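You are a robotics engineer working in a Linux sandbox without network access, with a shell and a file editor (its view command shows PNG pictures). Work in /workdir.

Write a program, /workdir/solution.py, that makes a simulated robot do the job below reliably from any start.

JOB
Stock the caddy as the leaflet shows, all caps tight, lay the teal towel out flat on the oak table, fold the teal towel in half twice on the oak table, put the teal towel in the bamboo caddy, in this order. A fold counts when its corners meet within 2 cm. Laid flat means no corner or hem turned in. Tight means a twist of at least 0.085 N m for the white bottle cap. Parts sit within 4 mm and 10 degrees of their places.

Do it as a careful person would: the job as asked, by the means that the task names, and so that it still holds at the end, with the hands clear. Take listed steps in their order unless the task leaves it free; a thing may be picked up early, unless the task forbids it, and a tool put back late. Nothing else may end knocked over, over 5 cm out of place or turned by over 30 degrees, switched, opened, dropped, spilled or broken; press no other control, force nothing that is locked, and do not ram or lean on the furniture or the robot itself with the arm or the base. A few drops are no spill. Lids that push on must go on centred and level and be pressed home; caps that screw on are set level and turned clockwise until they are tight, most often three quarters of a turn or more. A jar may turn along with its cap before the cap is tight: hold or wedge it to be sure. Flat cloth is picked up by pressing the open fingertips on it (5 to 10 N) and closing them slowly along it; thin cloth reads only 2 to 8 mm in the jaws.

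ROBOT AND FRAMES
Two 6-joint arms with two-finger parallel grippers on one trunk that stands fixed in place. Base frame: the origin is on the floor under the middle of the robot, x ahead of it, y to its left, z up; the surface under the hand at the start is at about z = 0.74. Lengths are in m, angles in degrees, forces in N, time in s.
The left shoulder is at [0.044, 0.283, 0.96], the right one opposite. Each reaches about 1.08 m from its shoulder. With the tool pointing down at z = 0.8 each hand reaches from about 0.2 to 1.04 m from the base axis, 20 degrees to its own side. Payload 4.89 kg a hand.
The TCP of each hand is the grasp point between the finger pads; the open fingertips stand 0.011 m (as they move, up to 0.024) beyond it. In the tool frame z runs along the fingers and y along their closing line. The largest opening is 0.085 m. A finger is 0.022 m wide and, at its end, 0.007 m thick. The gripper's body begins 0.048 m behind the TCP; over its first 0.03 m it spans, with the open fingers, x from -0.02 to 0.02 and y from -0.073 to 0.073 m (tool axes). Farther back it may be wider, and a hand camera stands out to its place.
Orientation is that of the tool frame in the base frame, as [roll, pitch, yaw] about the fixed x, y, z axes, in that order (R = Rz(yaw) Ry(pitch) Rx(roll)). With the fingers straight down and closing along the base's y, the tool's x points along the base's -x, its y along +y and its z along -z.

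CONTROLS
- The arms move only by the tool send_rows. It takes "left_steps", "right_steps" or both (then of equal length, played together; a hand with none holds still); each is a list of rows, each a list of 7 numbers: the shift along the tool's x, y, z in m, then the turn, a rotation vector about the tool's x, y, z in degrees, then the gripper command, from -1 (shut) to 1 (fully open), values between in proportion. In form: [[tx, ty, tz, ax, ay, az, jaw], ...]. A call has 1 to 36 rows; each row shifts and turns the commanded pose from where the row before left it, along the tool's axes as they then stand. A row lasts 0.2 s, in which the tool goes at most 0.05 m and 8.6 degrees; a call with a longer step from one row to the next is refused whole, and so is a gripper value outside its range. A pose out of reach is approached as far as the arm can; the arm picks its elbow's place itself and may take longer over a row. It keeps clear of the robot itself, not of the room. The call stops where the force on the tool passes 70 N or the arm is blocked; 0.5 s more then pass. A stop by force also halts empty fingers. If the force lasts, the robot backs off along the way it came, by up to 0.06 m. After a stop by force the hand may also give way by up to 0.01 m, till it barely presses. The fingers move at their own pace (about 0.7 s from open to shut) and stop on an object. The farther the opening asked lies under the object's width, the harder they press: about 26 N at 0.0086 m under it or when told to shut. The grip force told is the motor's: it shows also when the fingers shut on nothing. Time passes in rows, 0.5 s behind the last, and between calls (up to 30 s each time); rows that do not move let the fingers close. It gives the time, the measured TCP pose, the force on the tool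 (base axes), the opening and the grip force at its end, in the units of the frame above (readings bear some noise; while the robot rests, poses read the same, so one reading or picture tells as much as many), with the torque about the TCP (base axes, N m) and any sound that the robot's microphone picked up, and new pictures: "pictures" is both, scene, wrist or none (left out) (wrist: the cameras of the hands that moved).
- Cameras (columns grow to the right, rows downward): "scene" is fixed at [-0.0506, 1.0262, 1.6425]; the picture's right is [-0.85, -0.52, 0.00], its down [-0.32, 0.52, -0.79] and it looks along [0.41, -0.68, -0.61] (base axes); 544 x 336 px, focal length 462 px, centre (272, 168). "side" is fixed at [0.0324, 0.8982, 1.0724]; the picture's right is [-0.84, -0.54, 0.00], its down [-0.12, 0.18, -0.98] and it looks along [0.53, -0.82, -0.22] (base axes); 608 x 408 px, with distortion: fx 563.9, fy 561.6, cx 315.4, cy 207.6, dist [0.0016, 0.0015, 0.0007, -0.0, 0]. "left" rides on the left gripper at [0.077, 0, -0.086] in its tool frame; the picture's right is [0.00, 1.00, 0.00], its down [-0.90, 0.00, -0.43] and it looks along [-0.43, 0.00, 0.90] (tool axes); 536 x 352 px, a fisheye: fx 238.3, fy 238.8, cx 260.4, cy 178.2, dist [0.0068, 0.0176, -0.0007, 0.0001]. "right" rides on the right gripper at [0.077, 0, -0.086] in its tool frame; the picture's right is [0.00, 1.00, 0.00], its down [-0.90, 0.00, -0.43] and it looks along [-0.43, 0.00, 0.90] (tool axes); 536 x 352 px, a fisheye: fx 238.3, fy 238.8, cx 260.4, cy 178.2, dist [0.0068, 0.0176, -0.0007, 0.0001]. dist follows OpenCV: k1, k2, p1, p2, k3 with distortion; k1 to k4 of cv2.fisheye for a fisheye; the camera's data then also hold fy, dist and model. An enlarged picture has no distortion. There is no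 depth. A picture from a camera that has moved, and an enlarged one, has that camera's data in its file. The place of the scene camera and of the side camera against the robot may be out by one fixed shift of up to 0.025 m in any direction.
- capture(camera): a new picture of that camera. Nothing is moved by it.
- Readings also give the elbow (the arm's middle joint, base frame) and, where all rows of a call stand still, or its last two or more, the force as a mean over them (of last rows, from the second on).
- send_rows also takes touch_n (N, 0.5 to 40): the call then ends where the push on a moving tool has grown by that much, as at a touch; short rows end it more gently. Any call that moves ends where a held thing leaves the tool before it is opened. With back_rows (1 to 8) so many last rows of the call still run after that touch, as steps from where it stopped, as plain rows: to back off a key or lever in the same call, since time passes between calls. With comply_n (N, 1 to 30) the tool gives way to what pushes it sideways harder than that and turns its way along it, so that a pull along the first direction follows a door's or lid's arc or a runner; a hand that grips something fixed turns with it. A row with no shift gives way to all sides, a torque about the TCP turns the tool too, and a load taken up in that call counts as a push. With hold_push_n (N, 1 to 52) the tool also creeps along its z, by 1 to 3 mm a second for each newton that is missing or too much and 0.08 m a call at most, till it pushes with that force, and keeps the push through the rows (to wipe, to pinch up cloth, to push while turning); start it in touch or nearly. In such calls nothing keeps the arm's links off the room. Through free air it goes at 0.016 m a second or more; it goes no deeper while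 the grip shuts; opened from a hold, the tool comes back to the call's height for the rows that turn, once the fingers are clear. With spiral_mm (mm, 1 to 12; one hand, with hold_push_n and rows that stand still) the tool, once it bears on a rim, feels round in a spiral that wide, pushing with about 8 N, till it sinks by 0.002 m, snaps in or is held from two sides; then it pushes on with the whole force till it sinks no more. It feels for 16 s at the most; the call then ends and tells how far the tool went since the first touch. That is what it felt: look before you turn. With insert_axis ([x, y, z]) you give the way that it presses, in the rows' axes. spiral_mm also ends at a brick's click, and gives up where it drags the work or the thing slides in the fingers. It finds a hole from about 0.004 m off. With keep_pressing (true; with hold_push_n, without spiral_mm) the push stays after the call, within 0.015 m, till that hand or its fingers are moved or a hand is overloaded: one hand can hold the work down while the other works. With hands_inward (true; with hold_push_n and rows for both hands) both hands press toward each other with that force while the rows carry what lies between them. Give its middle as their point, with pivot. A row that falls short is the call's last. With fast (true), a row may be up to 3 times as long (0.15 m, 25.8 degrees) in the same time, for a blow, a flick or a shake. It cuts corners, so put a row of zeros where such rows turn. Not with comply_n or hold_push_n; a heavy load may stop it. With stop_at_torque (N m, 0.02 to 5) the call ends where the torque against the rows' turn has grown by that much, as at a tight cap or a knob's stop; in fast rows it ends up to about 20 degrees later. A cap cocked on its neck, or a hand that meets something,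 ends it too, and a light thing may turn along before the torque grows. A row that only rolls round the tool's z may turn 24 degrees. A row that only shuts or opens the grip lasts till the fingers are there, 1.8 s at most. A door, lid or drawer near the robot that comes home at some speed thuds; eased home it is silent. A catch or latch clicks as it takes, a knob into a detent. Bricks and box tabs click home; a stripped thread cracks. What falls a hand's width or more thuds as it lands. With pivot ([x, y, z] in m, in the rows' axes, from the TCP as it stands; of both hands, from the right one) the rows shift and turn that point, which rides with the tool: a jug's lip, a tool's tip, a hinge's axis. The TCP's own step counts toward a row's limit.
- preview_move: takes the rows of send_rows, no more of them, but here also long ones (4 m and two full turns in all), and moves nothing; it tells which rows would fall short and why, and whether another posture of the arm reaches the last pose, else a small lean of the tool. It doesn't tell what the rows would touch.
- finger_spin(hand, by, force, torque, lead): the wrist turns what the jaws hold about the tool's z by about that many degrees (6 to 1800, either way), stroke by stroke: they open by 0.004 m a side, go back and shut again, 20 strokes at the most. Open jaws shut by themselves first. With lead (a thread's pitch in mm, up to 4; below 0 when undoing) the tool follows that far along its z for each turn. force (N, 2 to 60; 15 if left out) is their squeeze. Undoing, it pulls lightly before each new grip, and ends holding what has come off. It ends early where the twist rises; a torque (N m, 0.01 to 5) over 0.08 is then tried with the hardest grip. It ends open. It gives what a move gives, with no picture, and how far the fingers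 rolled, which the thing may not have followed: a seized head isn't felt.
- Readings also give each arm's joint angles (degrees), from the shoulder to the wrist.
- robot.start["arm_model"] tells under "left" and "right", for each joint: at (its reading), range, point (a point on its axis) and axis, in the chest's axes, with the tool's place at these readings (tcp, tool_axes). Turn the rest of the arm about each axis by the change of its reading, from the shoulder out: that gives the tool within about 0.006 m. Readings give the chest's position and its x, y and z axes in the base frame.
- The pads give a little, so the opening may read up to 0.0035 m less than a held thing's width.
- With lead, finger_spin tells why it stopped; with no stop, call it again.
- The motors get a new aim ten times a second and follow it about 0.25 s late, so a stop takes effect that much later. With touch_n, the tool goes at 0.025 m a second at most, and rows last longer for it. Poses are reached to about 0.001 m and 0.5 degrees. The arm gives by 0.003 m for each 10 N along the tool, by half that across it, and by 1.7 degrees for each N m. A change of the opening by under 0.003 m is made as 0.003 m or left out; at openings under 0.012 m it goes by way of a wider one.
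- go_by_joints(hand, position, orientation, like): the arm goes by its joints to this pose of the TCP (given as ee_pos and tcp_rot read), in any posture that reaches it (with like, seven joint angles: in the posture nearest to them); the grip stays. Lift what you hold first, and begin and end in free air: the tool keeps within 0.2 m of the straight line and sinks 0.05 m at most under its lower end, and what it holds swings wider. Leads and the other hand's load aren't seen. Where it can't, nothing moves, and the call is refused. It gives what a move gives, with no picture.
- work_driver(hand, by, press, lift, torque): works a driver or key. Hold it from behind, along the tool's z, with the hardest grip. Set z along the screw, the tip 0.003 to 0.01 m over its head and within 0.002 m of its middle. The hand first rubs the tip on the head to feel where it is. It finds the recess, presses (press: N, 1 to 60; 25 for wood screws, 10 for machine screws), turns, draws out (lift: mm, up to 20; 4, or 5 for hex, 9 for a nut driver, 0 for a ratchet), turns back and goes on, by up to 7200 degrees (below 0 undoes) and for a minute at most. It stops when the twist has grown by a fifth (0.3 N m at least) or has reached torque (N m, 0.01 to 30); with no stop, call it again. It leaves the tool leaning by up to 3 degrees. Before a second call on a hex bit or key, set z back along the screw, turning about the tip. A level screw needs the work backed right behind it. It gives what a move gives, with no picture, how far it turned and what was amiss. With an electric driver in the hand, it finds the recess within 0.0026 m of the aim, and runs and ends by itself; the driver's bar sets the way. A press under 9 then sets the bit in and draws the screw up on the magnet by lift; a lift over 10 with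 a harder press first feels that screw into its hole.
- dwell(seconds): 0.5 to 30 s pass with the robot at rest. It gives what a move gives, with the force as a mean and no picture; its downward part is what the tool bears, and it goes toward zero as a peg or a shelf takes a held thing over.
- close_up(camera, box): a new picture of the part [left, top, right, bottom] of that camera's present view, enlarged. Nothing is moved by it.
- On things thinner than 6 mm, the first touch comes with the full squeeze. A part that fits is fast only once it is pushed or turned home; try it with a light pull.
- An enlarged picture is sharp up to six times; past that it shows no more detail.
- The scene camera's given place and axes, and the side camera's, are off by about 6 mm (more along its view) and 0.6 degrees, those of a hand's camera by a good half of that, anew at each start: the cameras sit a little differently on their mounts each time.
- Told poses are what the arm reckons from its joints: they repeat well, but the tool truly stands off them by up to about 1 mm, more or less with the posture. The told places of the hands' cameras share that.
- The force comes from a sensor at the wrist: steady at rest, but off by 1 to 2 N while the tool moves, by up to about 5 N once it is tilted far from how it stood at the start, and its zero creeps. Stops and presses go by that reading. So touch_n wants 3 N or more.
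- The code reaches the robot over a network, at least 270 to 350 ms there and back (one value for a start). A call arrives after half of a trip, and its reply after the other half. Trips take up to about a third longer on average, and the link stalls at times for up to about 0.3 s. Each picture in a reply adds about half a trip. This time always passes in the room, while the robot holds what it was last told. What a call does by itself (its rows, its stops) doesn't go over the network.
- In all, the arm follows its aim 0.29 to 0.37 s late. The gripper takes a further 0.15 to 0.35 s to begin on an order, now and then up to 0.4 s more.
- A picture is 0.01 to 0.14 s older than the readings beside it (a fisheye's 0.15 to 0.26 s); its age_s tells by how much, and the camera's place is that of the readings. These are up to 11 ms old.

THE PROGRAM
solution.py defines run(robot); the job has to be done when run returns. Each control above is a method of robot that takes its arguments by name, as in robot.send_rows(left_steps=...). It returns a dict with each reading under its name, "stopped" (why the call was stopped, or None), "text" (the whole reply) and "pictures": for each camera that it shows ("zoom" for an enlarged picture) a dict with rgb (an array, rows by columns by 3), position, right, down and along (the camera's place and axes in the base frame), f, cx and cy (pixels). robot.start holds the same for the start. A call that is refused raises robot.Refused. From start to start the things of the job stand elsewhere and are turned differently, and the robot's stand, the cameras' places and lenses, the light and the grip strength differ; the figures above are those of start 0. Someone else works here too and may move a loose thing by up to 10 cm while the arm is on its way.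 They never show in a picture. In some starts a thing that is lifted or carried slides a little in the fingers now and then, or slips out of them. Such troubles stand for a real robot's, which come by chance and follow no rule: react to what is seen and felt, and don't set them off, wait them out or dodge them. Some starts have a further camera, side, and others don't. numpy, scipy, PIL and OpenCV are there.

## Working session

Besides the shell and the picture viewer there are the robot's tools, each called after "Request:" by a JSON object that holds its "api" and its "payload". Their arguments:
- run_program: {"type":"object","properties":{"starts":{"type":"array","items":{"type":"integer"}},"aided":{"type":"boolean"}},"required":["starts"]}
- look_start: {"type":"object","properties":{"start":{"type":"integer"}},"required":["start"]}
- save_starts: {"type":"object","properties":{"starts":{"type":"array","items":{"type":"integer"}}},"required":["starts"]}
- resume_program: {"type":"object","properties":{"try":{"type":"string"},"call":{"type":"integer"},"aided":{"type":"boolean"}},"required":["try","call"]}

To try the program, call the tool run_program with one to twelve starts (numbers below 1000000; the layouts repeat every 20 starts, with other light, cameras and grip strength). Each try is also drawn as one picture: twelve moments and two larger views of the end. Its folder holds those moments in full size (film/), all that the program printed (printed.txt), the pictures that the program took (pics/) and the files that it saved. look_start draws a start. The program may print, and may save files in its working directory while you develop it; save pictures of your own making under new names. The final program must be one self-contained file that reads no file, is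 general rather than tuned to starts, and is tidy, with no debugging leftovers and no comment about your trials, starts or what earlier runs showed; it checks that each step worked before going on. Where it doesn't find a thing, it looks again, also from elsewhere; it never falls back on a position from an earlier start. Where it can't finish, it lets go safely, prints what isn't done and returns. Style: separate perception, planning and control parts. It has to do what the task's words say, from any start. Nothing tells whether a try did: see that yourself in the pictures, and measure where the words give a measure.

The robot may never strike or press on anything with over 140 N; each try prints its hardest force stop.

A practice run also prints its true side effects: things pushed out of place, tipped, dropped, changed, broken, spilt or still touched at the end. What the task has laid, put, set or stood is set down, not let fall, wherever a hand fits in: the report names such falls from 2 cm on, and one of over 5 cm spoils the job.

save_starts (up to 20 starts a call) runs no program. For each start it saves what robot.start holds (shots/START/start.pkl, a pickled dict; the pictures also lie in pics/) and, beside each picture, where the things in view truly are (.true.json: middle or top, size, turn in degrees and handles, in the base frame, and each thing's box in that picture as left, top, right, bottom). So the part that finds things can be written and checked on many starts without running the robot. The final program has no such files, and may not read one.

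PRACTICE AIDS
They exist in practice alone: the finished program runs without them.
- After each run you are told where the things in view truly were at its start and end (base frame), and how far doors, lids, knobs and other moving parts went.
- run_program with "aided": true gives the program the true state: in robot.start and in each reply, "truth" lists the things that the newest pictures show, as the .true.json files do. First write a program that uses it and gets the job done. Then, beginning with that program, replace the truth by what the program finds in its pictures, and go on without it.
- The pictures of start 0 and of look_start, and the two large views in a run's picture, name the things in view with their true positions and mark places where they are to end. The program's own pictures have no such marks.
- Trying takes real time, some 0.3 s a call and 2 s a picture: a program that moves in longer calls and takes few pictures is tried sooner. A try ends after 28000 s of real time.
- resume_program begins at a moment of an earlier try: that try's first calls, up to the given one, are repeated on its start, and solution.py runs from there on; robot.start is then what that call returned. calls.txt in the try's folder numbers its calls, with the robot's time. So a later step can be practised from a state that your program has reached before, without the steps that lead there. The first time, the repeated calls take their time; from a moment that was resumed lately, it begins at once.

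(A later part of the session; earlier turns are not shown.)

```bash
cd /workdir && ls && cat mk.sh && wc -l src/*.py && cat dev/xd.py
```

```text
an1.py
an2.py
build.sh
dd.py
dev
dl.py
e1.py
e10.py
e11.py
e12.py
e2.py
e3.py
e4.py
e5.py
e6.py
e7.py
e8.py
e9.py
ev.py
fe.py
fe2.py
fl.py
lg.sh
lib.py
log.txt
mk.sh
mont.py
mounts.pkl
o01.png
o02.png
o03.png
o04.png
o05.png
o06.png
om.py
om2.py
om3.py
pics
pv.py
runs
rv.sh
shots
solution.py
src
src_055
st.sh
start0
t1.py
tr.py
tr2.py
v
vw.py
xv.sh
zs.py
#!/bin/bash
# src/*.py + given dev files -> solution.py
cd /workdir; for f in src/*.py "${@/#/dev/}"; do cat $f; echo; echo; done | python3 -c "
import sys,re; print(re.sub(r'\n{4,}','\n\n\n',sys.stdin.read()).rstrip())" > solution.py; python3 -c "import solution"
   236 src/a_head.py
   203 src/b_see.py
   137 src/c_parts.py
    97 src/c_partz.py
    43 src/d_table.py
   133 src/e_towel.py
   188 src/f_plan.py
   229 src/g_towel.py
   128 src/h_ctrl.py
   497 src/i_stock.py
   288 src/j_towel.py
    30 src/k_run.py
  2209 total
import random
_TODO = {}; _SC = {}
_co = Stocker.carry_over
def _carry_over(s, pose):
    rig, part = s.rig, s.hold.part
    if part not in _TODO or abs(s.hold.pitch) > 1 or s.scene.caddy.gap(pose[0][:2]) > 0.03: return _co(s, pose)
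    share, rough = _TODO.pop(part)
    path = carrying_path(s.scene, s.hold, (rig.position('left'), rig.axes('left')), pose)
    if rough: path = [(p + vec(0, 0, 0.02), leaned(heading(yaw_of(ax)), min(45, 15 * k)) @ ax) for k, (p, ax) in enumerate(path)]
    s.go(path[0], step=0.025)
    rows = rig._rows({'left': path[1:]}, 0.025, 8)[0]['left']
    k = int(share * len(rows)); w = min(part.grip_width + 0.03, 0.085)
    rows = rows[:k + 4]
    for r in rows[k:]: r[6] = rig._jaw(w)
    rig.aims['left'] = w
    rig._send({'left': rows + [[0] * 6 + [rows[-1][6]]] * 3})
    s.go(rig.raised('left', TRAVEL_Z + 0.02)); rig.grip(['left'], 0.0)
    log('DROP', part.name, 'share %.2f' % share, rough)
    raise Setback('dropped for the test')
Stocker.carry_over = _carry_over
def _keepscene(s, part):
    sc = s.scene
    _SC[s.rig.robot.n] = dict(part=part.name, caddy=(sc.caddy.middle, sc.caddy.yaw), feet={p.name: f for p, f in sc.feet.items()}, lost=s.last_seen,
                   table={k: v for k, v in sc.table.__dict__.items() if k != 'grid'}, towel=sc.towel)
    _pickle.dump(_SC, open('drops.pkl', 'wb'))
_wrap(Stocker, 'retrieve', before=_keepscene)
Stocker.screw_on = lambda s, cap: (s.start_cap(), s.go(s.rig.raised('left', TRAVEL_Z)))
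_st = Stocker.stock
def _stock(s):
    random.seed(int(s.scene.caddy.middle.sum() * 1e6))
    for part in random.sample(BODIES + CLOSURES, 3): _TODO[part] = (random.uniform(0.35, 0.8), random.random() < 0.5)
    _st(s)
    raise Setback('experiment over')
Stocker.stock = _stock
```

```bash
cd /workdir && cat src/i_stock.py
```

```text
# ======================================================================================
# The job: looking round
# ======================================================================================

PARKED = {"left": (vec(0.45, 0.42, 1.08), downward()), "right": (vec(0.45, -0.45, 1.08), downward())}
SURVEY_Z = TABLE_Z + 0.34
SURVEY_STOPS = [((0.62, 0.10), (0.62, -0.45)), ((0.62, 0.42), (0.62, -0.22)),
                ((0.38, 0.42), (0.40, -0.22)), ((0.38, 0.10), (0.40, -0.45))]
FURTHER_STOPS = [((0.50, 0.58), (0.50, -0.30)), ((0.72, 0.28), (0.45, -0.45)),
                 ((0.50, 0.25), (0.50, -0.55)), ((0.50, -0.10), (0.50, -0.55))]
SEARCH_GRID = Grid((0.16, -0.40), (0.95, 0.72), 0.002)


def persist(step, tries, recover=lambda: None):
    """Runs the step until it works, recovering after each setback."""
    for attempt in range(tries):
        try:
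            if attempt:
                recover()
            return step()
        except Setback as setback:
            print("setback:", setback)
            if attempt == tries - 1:
                raise


def tour(rig, stops, hands=("left",)):
    """Views from over the table."""
    views = []
    for stop in stops:
        goals = {hand: (vec(xy, SURVEY_Z), downward()) for hand, xy in zip(("left", "right"), stop)}
        rig.travel(goals, opening=0.085)
        views += [rig.look(hand) for hand in hands]
    return views


def calibrate(rig, hand, views, caddy, over, yaws):
    """Fits the camera's mount and the caddy to these views and to close ones from several sides."""
    for yaw in yaws:
        rig.travel({hand: (over, downward(yaw))}, opening=0.085, settle=1)
        views = views + [rig.look(hand)]
    return fit_caddy(views, caddy, calibrate=True, windows=(0.008, 0.006, 0.004, 0.003, 0.002))


def find_caddy(rig, views, standing=()):
    for stops in (None, FURTHER_STOPS):
        views = views + tour(rig, stops) if stops else views
        rough = search_caddy(views, Grid((0.15, -0.35), (0.95, 0.70), 0.003))
        caddy, share = fit_caddy(views, rough, standing, windows=(0.012, 0.008, 0.005))
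        if share > 0.3:
            return caddy
    raise Setback("the caddy was not found")


def refit_caddy(scene, view, held=()):
    """Measures where the caddy stands now; gives how far that is from where it was thought to be."""
    standing = scene.others() + list(held)
    caddy, share = fit_caddy([view], scene.caddy, standing, windows=(0.005, 0.003, 0.002))
    if share < 0.45:
        rough = search_caddy([view], Grid.around(scene.caddy.middle, 0.3, 0.003))
        caddy, share = max((caddy, share), fit_caddy([view], rough, standing), key=lambda fit: fit[1])
    shift = dist(caddy.pocket(BRUSH), scene.caddy.pocket(BRUSH)) + dist(caddy.middle, scene.caddy.middle)
    if share < (0.45 if shift > 0.004 else 0.22):
        raise Setback("the caddy is not in view")
    if shift > 0.004:
        for part in filter(scene.in_caddy, scene.feet):
            local = scene.caddy.axes @ (scene.feet[part][:2] - scene.caddy.middle)
            scene.feet[part] = vec(caddy.place(local), scene.feet[part][2])
    scene.caddy = caddy
    return shift


def best_place(scene, views, part, grid, good):
    """The foot of the best match for the part on the table, if it is good or stands well out from the next."""
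    allowed = scene.caddy.gap(grid.xy) > part.radius - 0.004
    for other, foot in scene.others(part):
        allowed &= dist(grid.xy, foot[:2]) > other.radius + part.radius - 0.004
    (mark, foot), (next_mark, _), *_ = search_part(views, part, grid, allowed, scene.others(part)) + [(0, None)] * 2
    return foot if mark > np.clip(next_mark + 0.2, 0.48, good) else None


def find_part(rig, scene, part, views):
    """Finds the part in these views, or else from other places."""
    for stops, good in ((None, 0.68), (FURTHER_STOPS, 0.62)):
        views = views + tour(rig, stops) if stops else views
        foot = best_place(scene, views, part, SEARCH_GRID, good)
        if foot is not None:
            scene.feet[part] = foot
            return
    raise Setback(f"the {part.name} was not found")


def places_of_fallen(rig, scene, part, lost_at):
    """Guesses at the middle of a part that has fallen, however it may lie, the likeliest first."""
    views, grid = tour(rig, SURVEY_STOPS), Grid((0.16, -0.30), (0.90, 0.68), 0.004)
    half, allowed = vec(0, 0, part.height / 2), scene.table.grid.read(scene.table.thing_gap, grid.xy) > 0
    foot = best_place(scene, views, part, SEARCH_GRID, 0.68)
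    guesses = [foot + half] if foot is not None and dist(foot[:2], lost_at[:2]) < 0.25 else []
    if part is LID:
        guesses.append(disc_centre(views, part, grid, allowed & (dist(grid.xy, lost_at[:2]) < 0.17), scene.others()))
    else:
        for other, foot in scene.others():
            allowed &= dist(grid.xy, foot[:2]) > other.radius
        guesses.append(colour_centre(views, scene.first_views, part, grid, allowed))
    yield from (guess for guess in guesses + [scene.home(part) + half] if guess is not None)
    find_part(rig, scene, part, views)
    yield scene.feet.pop(part) + half


def find_towel(rig, views=()):
    for stops in (None, SURVEY_STOPS, FURTHER_STOPS):
        views = tour(rig, stops, ("left", "right")) if stops else views
        place = rough_towel_place(views) if views else None
        if place is not None:
            return place
    raise Setback("the towel was not found")


def survey(rig):
    """Calibrates the hands' cameras on the caddy, and finds the parts, the towel and the free table."""
    views = tour(rig, SURVEY_STOPS, ("left", "right"))
    left, right = views[::2], views[1::2]
    caddy = find_caddy(rig, left)
    rig.travel({"left": PARKED["left"]})
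    over_tray = caddy.place(TRAY[0]) + 0.06 * unit(SHOULDERS["right"] - caddy.middle)
    _, right_share = calibrate(rig, "right", right, caddy, vec(over_tray, TRAVEL_Z + 0.03), (0, 90))
    rig.travel({"right": PARKED["right"]})
    caddy, share = calibrate(rig, "left", left, caddy, vec(caddy.place((0.09, 0)), TRAVEL_Z + 0.01), (-90, 0, 90))
    if min(share, right_share) < 0.45:
        raise Setback("the caddy's edges did not fit")
    scene = Scene(caddy, towel=find_towel(rig, right), first_views=left)
    for part in (BOTTLE, JAR, BRUSH) + CLOSURES:
        find_part(rig, scene, part, left)
    scene.table = TableMap(views, scene.others())
    return scene


# ======================================================================================
# The job: stocking the caddy, with the left hand
# ======================================================================================

class Stocker:
    hand = "left"

    def __init__(self, rig, scene):
        self.rig, self.scene = rig, scene
        self.hold = self.hold_width = self.last_seen = None

    def go(self, *poses, **options):
        self.rig.move({self.hand: list(poses)}, **options)

    def feel(self, position, force, **options):
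        """Moves gently; tells whether the hand got there without a touch."""
        return self.rig.try_move({self.hand: [(position, None)]}, touch_n=force, **options)

    @property
    def held_foot(self):
        return self.rig.position(self.hand) + self.rig.axes(self.hand) @ self.hold.foot

    # ---- keeping track of things that may have been moved

    def refit_caddy(self, view):
        return refit_caddy(self.scene, view, [(self.hold.part, self.held_foot)] if self.hold else [])

    def refit_part(self, view, part, least):
        """Measures where the part stands now; gives how far that is from where it was thought to be."""
        before, standing = self.scene.feet[part], self.scene.others(part)
        foot = fit_part([view], part, before, 0.005, standing)
        mark = likeness(view, part, foot, standing) or 0
        if mark < 0.5:
            elsewhere = best_place(self.scene, [view], part, Grid.around(before, 0.14, 0.002), 0.6)
            if elsewhere is not None:
                foot = elsewhere
            elif mark < least:
                del self.scene.feet[part]
                find_part(self.rig, self.scene, part, tour(self.rig, SURVEY_STOPS))
                return np.inf
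        self.scene.feet[part] = foot
        return dist(foot, before)

    # ---- taking, carrying and setting down

    def choose_grasp(self, part):
        foot = self.scene.feet[part]
        for pitch in (0, 15, 25, 35):
            for yaw in grasp_options(self.scene, part, foot, pitch)[:3]:
                position, axes = grasp_pose(part, foot, yaw, pitch)
                if self.rig.reaches({self.hand: [self.rig.raised(self.hand, TRAVEL_Z),
                                                 (at_height(position, TRAVEL_Z + 0.02), axes),
                                                 (position - vec(0, 0, 0.004), None)]}):
                    return yaw, pitch
        raise Setback(f"there is no way to take the {part.name}")

    def approach(self, part):
        """Brings the open fingers right over the part, wherever it stands by then."""
        for _ in range(5):
            yaw, pitch = self.choose_grasp(part)
            position, axes = grasp_pose(part, self.scene.feet[part], yaw, pitch)
            self.rig.travel({self.hand: (at_height(position, TRAVEL_Z + 0.01), axes)}, opening=approach_opening(part))
            if self.refit_part(self.rig.look(self.hand), part, 0.36) > 0.006:
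                continue
            position, _ = grasp_pose(part, self.scene.feet[part], yaw, pitch)
            low = self.scene.feet[part][2] + part.height + 0.036
            self.go((at_height(position, low), axes), step=0.025, settle=1)
            if self.refit_part(self.rig.look(self.hand), part, 0.26) < 0.006:
                return yaw, pitch
        raise Setback(f"the {part.name} did not stay in its place")

    def close_on(self, part):
        self.rig.grip([self.hand], 0.0)
        self.hold_width = self.rig.width(self.hand)
        if abs(self.hold_width - part.grip_width) > 0.005:
            raise Setback(f"the fingers did not close on the {part.name}")

    def grasp(self, part):
        rig = self.rig
        yaw, pitch = self.approach(part)
        foot = self.scene.feet[part]
        if not self.feel(grasp_pose(part, foot, yaw, pitch)[0], 5):
            raise Setback(f"the fingers met something on the way to the {part.name}")
        self.close_on(part)
        self.hold = Hold(part, (foot - rig.position(self.hand)) @ rig.axes(self.hand) * (1, 0, 1), pitch)
        del self.scene.feet[part]

    def take(self, part):
        """Takes the part with the hand upright; one that stands too near for that is first moved outward."""
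        self.grasp(part)
        if self.hold.pitch:
            self.set_aside()
            self.grasp(part)

    def carry_over(self, pose):
        here = self.rig.position(self.hand), self.rig.axes(self.hand)
        self.go(*carrying_path(self.scene, self.hold, here, pose), step=0.025, settle=1)

    def carry(self, goal, yaw):
        """Brings the held part upright over the goal, and looks at its seat in the jaws."""
        self.carry_over(self.hold.pose_for(goal, yaw))
        return self.check_hold()

    def check_hold(self):
        view = self.rig.look(self.hand)
        if self.rig.width(self.hand) < self.hold_width - 0.006:
            raise Setback(f"the {self.hold.part.name} left the fingers")
        self.hold.foot += slide_in_jaws(view, self.hold.part, self.held_foot) * -view.tool_rot[2]
        return view

    def let_go(self, rise=True):
        """Opens the fingers a little and draws them straight up."""
        part, foot = self.hold.part, self.held_foot
        self.rig.grip([self.hand], part.grip_width + 0.014)
        self.hold = None
        self.scene.feet[part] = foot
        if rise:
            self.go(self.rig.raised(self.hand, max(TRAVEL_Z, foot[2] + part.height + 0.05)), step=0.03)

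    def set_aside(self):
        part = self.hold.part
        spot = spare_place(self.scene, part, self.held_foot)
        yaw = placing_yaw(self.scene, self.hold, spot)
        self.carry(spot, yaw)
        self.feel(self.hold.pose_for(spot, yaw)[0], 5)
        self.let_go()
        self.scene.feet[part][2] = TABLE_Z

    # ---- after a mishap

    def open_hand(self):
        """Lowers what the fingers may hold till it touches, opens them and raises the hand."""
        rig, self.hold = self.rig, None
        if rig.aims[self.hand] == 0:
            if rig.width(self.hand) > 0.015:
                self.feel(at_height(rig.position(self.hand), TABLE_Z), 4)
            rig.grip([self.hand], min(rig.width(self.hand) + 0.016, 0.085))
        self.go(rig.raised(self.hand, TRAVEL_Z + 0.02), step=0.03)

    def recover(self):
        """Frees the hand, setting aside what it holds."""
        if self.hold:
            self.last_seen = self.held_foot
            if self.rig.width(self.hand) > self.hold_width - 0.006 and PITCHES[0] < self.hold.pitch < PITCHES[1]:
                self.set_aside()
        self.open_hand()

    def first_reachable(self, poses):
        for index, (position, axes) in enumerate(poses):
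            way = [self.rig.raised(self.hand, TRAVEL_Z), (at_height(position, TRAVEL_Z), axes), (position, None)]
            if self.rig.reaches({self.hand: way}):
                return index
        raise Setback("a fallen part is out of reach, or hemmed in")

    def measure_lie(self, part, guesses):
        """How the part lies, seen from several sides, at the first of these places that shows it."""
        for middle in guesses:
            views = []
            for pose in circling_poses(self.scene, middle):
                if self.rig.reaches({self.hand: [self.rig.raised(self.hand, TRAVEL_Z), pose]}):
                    self.rig.travel({self.hand: pose}, opening=0.085, settle=1)
                    views.append(self.rig.look(self.hand))
            lie, mark = fit_lie(views, part, middle) if len(views) > 1 else (None, 0)
            if mark > 0.5:
                self.last_seen = lie.middle
                return lie
        raise Setback(f"the fallen {part.name} cannot be made out")

    def turn_up(self, part, lie):
        """Takes the fallen part and sets it down on the free table, as upright as one grip allows; gives its middle."""
        grasps = righting_grasps(self.scene, part, lie)
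        (position, axes), hold, tilt = grasps[self.first_reachable([grasp[0] for grasp in grasps])]
        self.rig.travel({self.hand: (at_height(position, TRAVEL_Z), axes)}, opening=part.grip_width + 0.016)
        self.feel(position, 4)
        self.close_on(part)
        self.hold = hold
        spot = spare_place(self.scene, part, lie.middle, room=0.05 if abs(hold.pitch) < 20 else 0.13)
        poses = setting_down_poses(self.scene, hold, tilt, spot)
        self.carry_over(poses[self.first_reachable(poses)])
        self.open_hand()
        return spot + vec(0, 0, part.radius if abs(tilt) == 90 else part.height / 2)

    def retrieve(self, part):
        """Finds a part that has fallen, and sees to it that it stands upright on the table or in its own place."""
        guesses = places_of_fallen(self.rig, self.scene, part, self.last_seen)
        for _ in range(5):
            lie = self.measure_lie(part, guesses)
            foot = lie.middle - part.height / 2 * lie.axis
            for place in (at_height(foot, TABLE_Z), self.scene.home(part)):
                if lie.tilt < 6 and dist(foot, place) < 0.0055 and self.scene.headroom(place[None]) >= 0:
                    self.scene.feet[part] = place
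                    return
            guesses = [self.turn_up(part, lie)]
        raise Setback(f"the {part.name} did not come to stand upright")

    # ---- the bodies

    def carry_to_pocket(self):
        for _ in range(3):
            goal = vec(self.scene.caddy.pocket(self.hold.part), CADDY_FLOOR_Z)
            yaw = placing_yaw(self.scene, self.hold, goal)
            if self.refit_caddy(self.carry(goal, yaw)) < 0.006:
                return vec(self.scene.caddy.pocket(self.hold.part), CADDY_FLOOR_Z), yaw
        raise Setback("the caddy did not stay in its place")

    def stand(self, body):
        """Stands the body in its pocket."""
        if self.scene.in_caddy(body):
            return
        self.take(body)
        goal, yaw = self.carry_to_pocket()
        self.go(self.hold.pose_for(at_height(goal, self.held_foot[2]), yaw), step=0.02, settle=1)
        floor = self.hold.pose_for(goal, yaw)[0]
        if not self.feel(floor, 4) and self.held_foot[2] > CADDY_TOP_Z - 0.008:
            self.rig.press([self.hand], 8, spiral_mm=4)
            if self.held_foot[2] < CADDY_TOP_Z - 0.003:
                self.feel(at_height(self.rig.position(self.hand), floor[2]), 8)
        if self.held_foot[2] > CADDY_FLOOR_Z + 0.012:
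            raise Setback(f"the {body.name} did not go into its pocket")
        self.let_go()
        self.scene.feet[body] = goal
        view = self.rig.look(self.hand)
        foot = fit_part([view], body, goal, 0.004, self.scene.others(body))
        if (likeness(view, body, foot, self.scene.others(body)) or 0) < 0.3:
            del self.scene.feet[body]
            raise Setback(f"the {body.name} is not in its pocket")
        self.scene.feet[body] = foot

    # ---- the closures

    def carry_to_body(self):
        """Brings the held closure over its body, measured from where the closure does not hide it."""
        closure = self.hold.part
        body, seat = SEATS[closure]
        for _ in range(3):
            foot = self.scene.feet[body]
            yaw = placing_yaw(self.scene, self.hold, foot + vec(0, 0, seat), skip=(body,))
            view = self.carry(foot + vec(0.045 * heading(yaw), body.height + 0.01), yaw)
            if self.refit_caddy(view) < 0.006:
                standing = self.scene.others(body) + [(closure, self.held_foot)]
                foot = self.scene.feet[body] = fit_part([view], body, self.scene.feet[body], 0.003, standing)
                height = max(self.held_foot[2], foot[2] + body.height + 0.01)
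                self.go(self.hold.pose_for(at_height(foot, height), yaw), step=0.02, settle=1)
                return foot + vec(0, 0, seat), yaw
        raise Setback("the caddy did not stay in its place")

    def press_top(self, closure, force):
        """Presses on the closure with the shut fingertips; gives how far its top stands over where it belongs."""
        body, seat = SEATS[closure]
        home = self.scene.feet[body] + vec(0, 0, seat + closure.height + tip_length(0))
        self.rig.grip([self.hand], 0.0)
        self.go((home + vec(0, 0, 0.022), downward(yaw_of(self.rig.axes(self.hand)))), step=0.025)
        self.feel(home - vec(0, 0, 0.006), 4)
        self.rig.press([self.hand], force)
        proud = self.rig.position(self.hand)[2] - home[2]
        self.go(self.rig.raised(self.hand, TRAVEL_Z + 0.01), step=0.03)
        return proud

    def set_on(self, closure):
        self.take(closure)
        seat, yaw = self.carry_to_body()
        self.feel(self.hold.pose_for(seat, yaw)[0], 4)
        self.rig.press([self.hand], 8)
        if self.held_foot[2] > seat[2] + 0.005:
            self.rig.press([self.hand], 8, spiral_mm=3)
        if self.held_foot[2] > seat[2] + 0.005:
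            raise Setback(f"the {closure.name} did not go onto its body")
        self.rig.press([self.hand], 15)
        self.let_go()
        self.scene.feet[closure] = seat

    def push_on(self, closure):
        """Sets the closure on its body and presses it home."""
        if not self.scene.in_caddy(closure):
            self.set_on(closure)
        proud = self.press_top(closure, 28)
        if proud > 0.003:
            proud = self.press_top(closure, 40)
        if abs(proud) > 0.003:
            del self.scene.feet[closure]
            raise Setback(f"the {closure.name} is not home")

    # ---- the screw cap

    def regrip_cap(self, yaw, z):
        """Opens the fingers round the cap, turns them back and closes them over the pocket's middle."""
        position = at_height(self.scene.caddy.pocket(BOTTLE), z)
        self.rig.grip([self.hand], CAP.grip_width + 0.014)
        self.go((position + vec(0, 0, 0.007), downward(yaw)), step=0.01, spin=8.5)
        self.go((position, None), settle=1)
        self.rig.grip([self.hand], 0.0)
        if abs(self.rig.width(self.hand) - CAP.grip_width) > 0.004:
            raise Setback("the fingers did not close on the cap")

    def start_cap(self):
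        """Sets the cap level on the neck and turns it into the thread."""
        self.take(CAP)
        seat, yaw = self.carry_to_body()
        self.feel(self.hold.pose_for(seat + vec(0, 0, 0.006), yaw)[0], 4)
        self.rig.press([self.hand], 8)
        if self.held_foot[2] > seat[2] + 0.009:
            self.rig.press([self.hand], 8, spiral_mm=3)
        if self.held_foot[2] > seat[2] + 0.009:
            raise Setback("the cap did not go onto the neck")
        self.rig.roll(self.hand, yaw + 125, 8, hold_push_n=8, stop_at_torque=0.06)
        self.let_go(rise=False)
        self.scene.feet[CAP] = seat

    def twist_cap(self, grip_z, lean):
        """One hard twist; tells whether the cap withstood it, with the fingertips clear of the bottle's shoulder.

        The bottle is kept from turning along by a hard push, or else by leaning it till it jams in its pocket.
        """
        rig, caddy = self.rig, self.scene.caddy
        self.regrip_cap(wrap(caddy.yaw + 85, 180) + 25, grip_z)
        upright, push = rig.position(self.hand), 8 if lean else min(0.7 * rig.squeeze(self.hand), 24)
        if lean:
            self.go(*jamming_path(caddy, upright, rig.axes(self.hand), lean), step=0.004, spin=3, settle=2)
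        start = rig.position(self.hand)
        rig.press([self.hand], push, rows=2)
        rig.roll(self.hand, 40, 2, hold_push_n=push, stop_at_torque=CAP_TWIST)
        tight = "torque" in (rig.stopped or "") and rig.position(self.hand)[2] > start[2] - 0.006
        if lean:
            rig.try_move({self.hand: [(upright, downward(yaw_of(rig.axes(self.hand))))]}, step=0.004, spin=3)
            rig.press([self.hand], 5, rows=2)
        return tight

    def tighten_cap(self):
        """Runs the cap down stroke by stroke, then twists it tight."""
        grip_z = self.scene.feet[CAP][2] + CAP.grip_height + 0.002
        for stroke in range(4):
            self.regrip_cap(110, grip_z + 0.002 * (stroke == 0))
            self.rig.roll(self.hand, 230, 8, hold_push_n=8, stop_at_torque=0.06)
            if self.rig.stopped:
                break
        if not any(self.twist_cap(grip_z, lean) for lean in (0, 15, 15, 16, 17)):
            raise Setback("the cap did not get tight")

    def screw_on(self, cap):
        if self.scene.in_caddy(cap):
            self.rig.travel({self.hand: (self.scene.feet[cap] + vec(0, 0, 0.04), downward())}, opening=0.04)
        else:
            self.start_cap()
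        self.tighten_cap()
        self.rig.grip([self.hand], cap.grip_width + 0.014)
        self.go(self.rig.raised(self.hand, TRAVEL_Z), step=0.03)
        if abs(self.press_top(cap, 5)) > 0.002:
            raise Setback("the cap is not right down")

    # ---- all in turn

    def put(self, part, action):
        if part not in self.scene.feet:
            self.retrieve(part)
        self.last_seen = self.scene.feet[part]
        action(part)

    def stock(self):
        for part, action in zip(BODIES + CLOSURES, [self.stand] * 3 + [self.push_on] * 2 + [self.screw_on]):
            persist(lambda: self.put(part, action), 6, self.recover)
```

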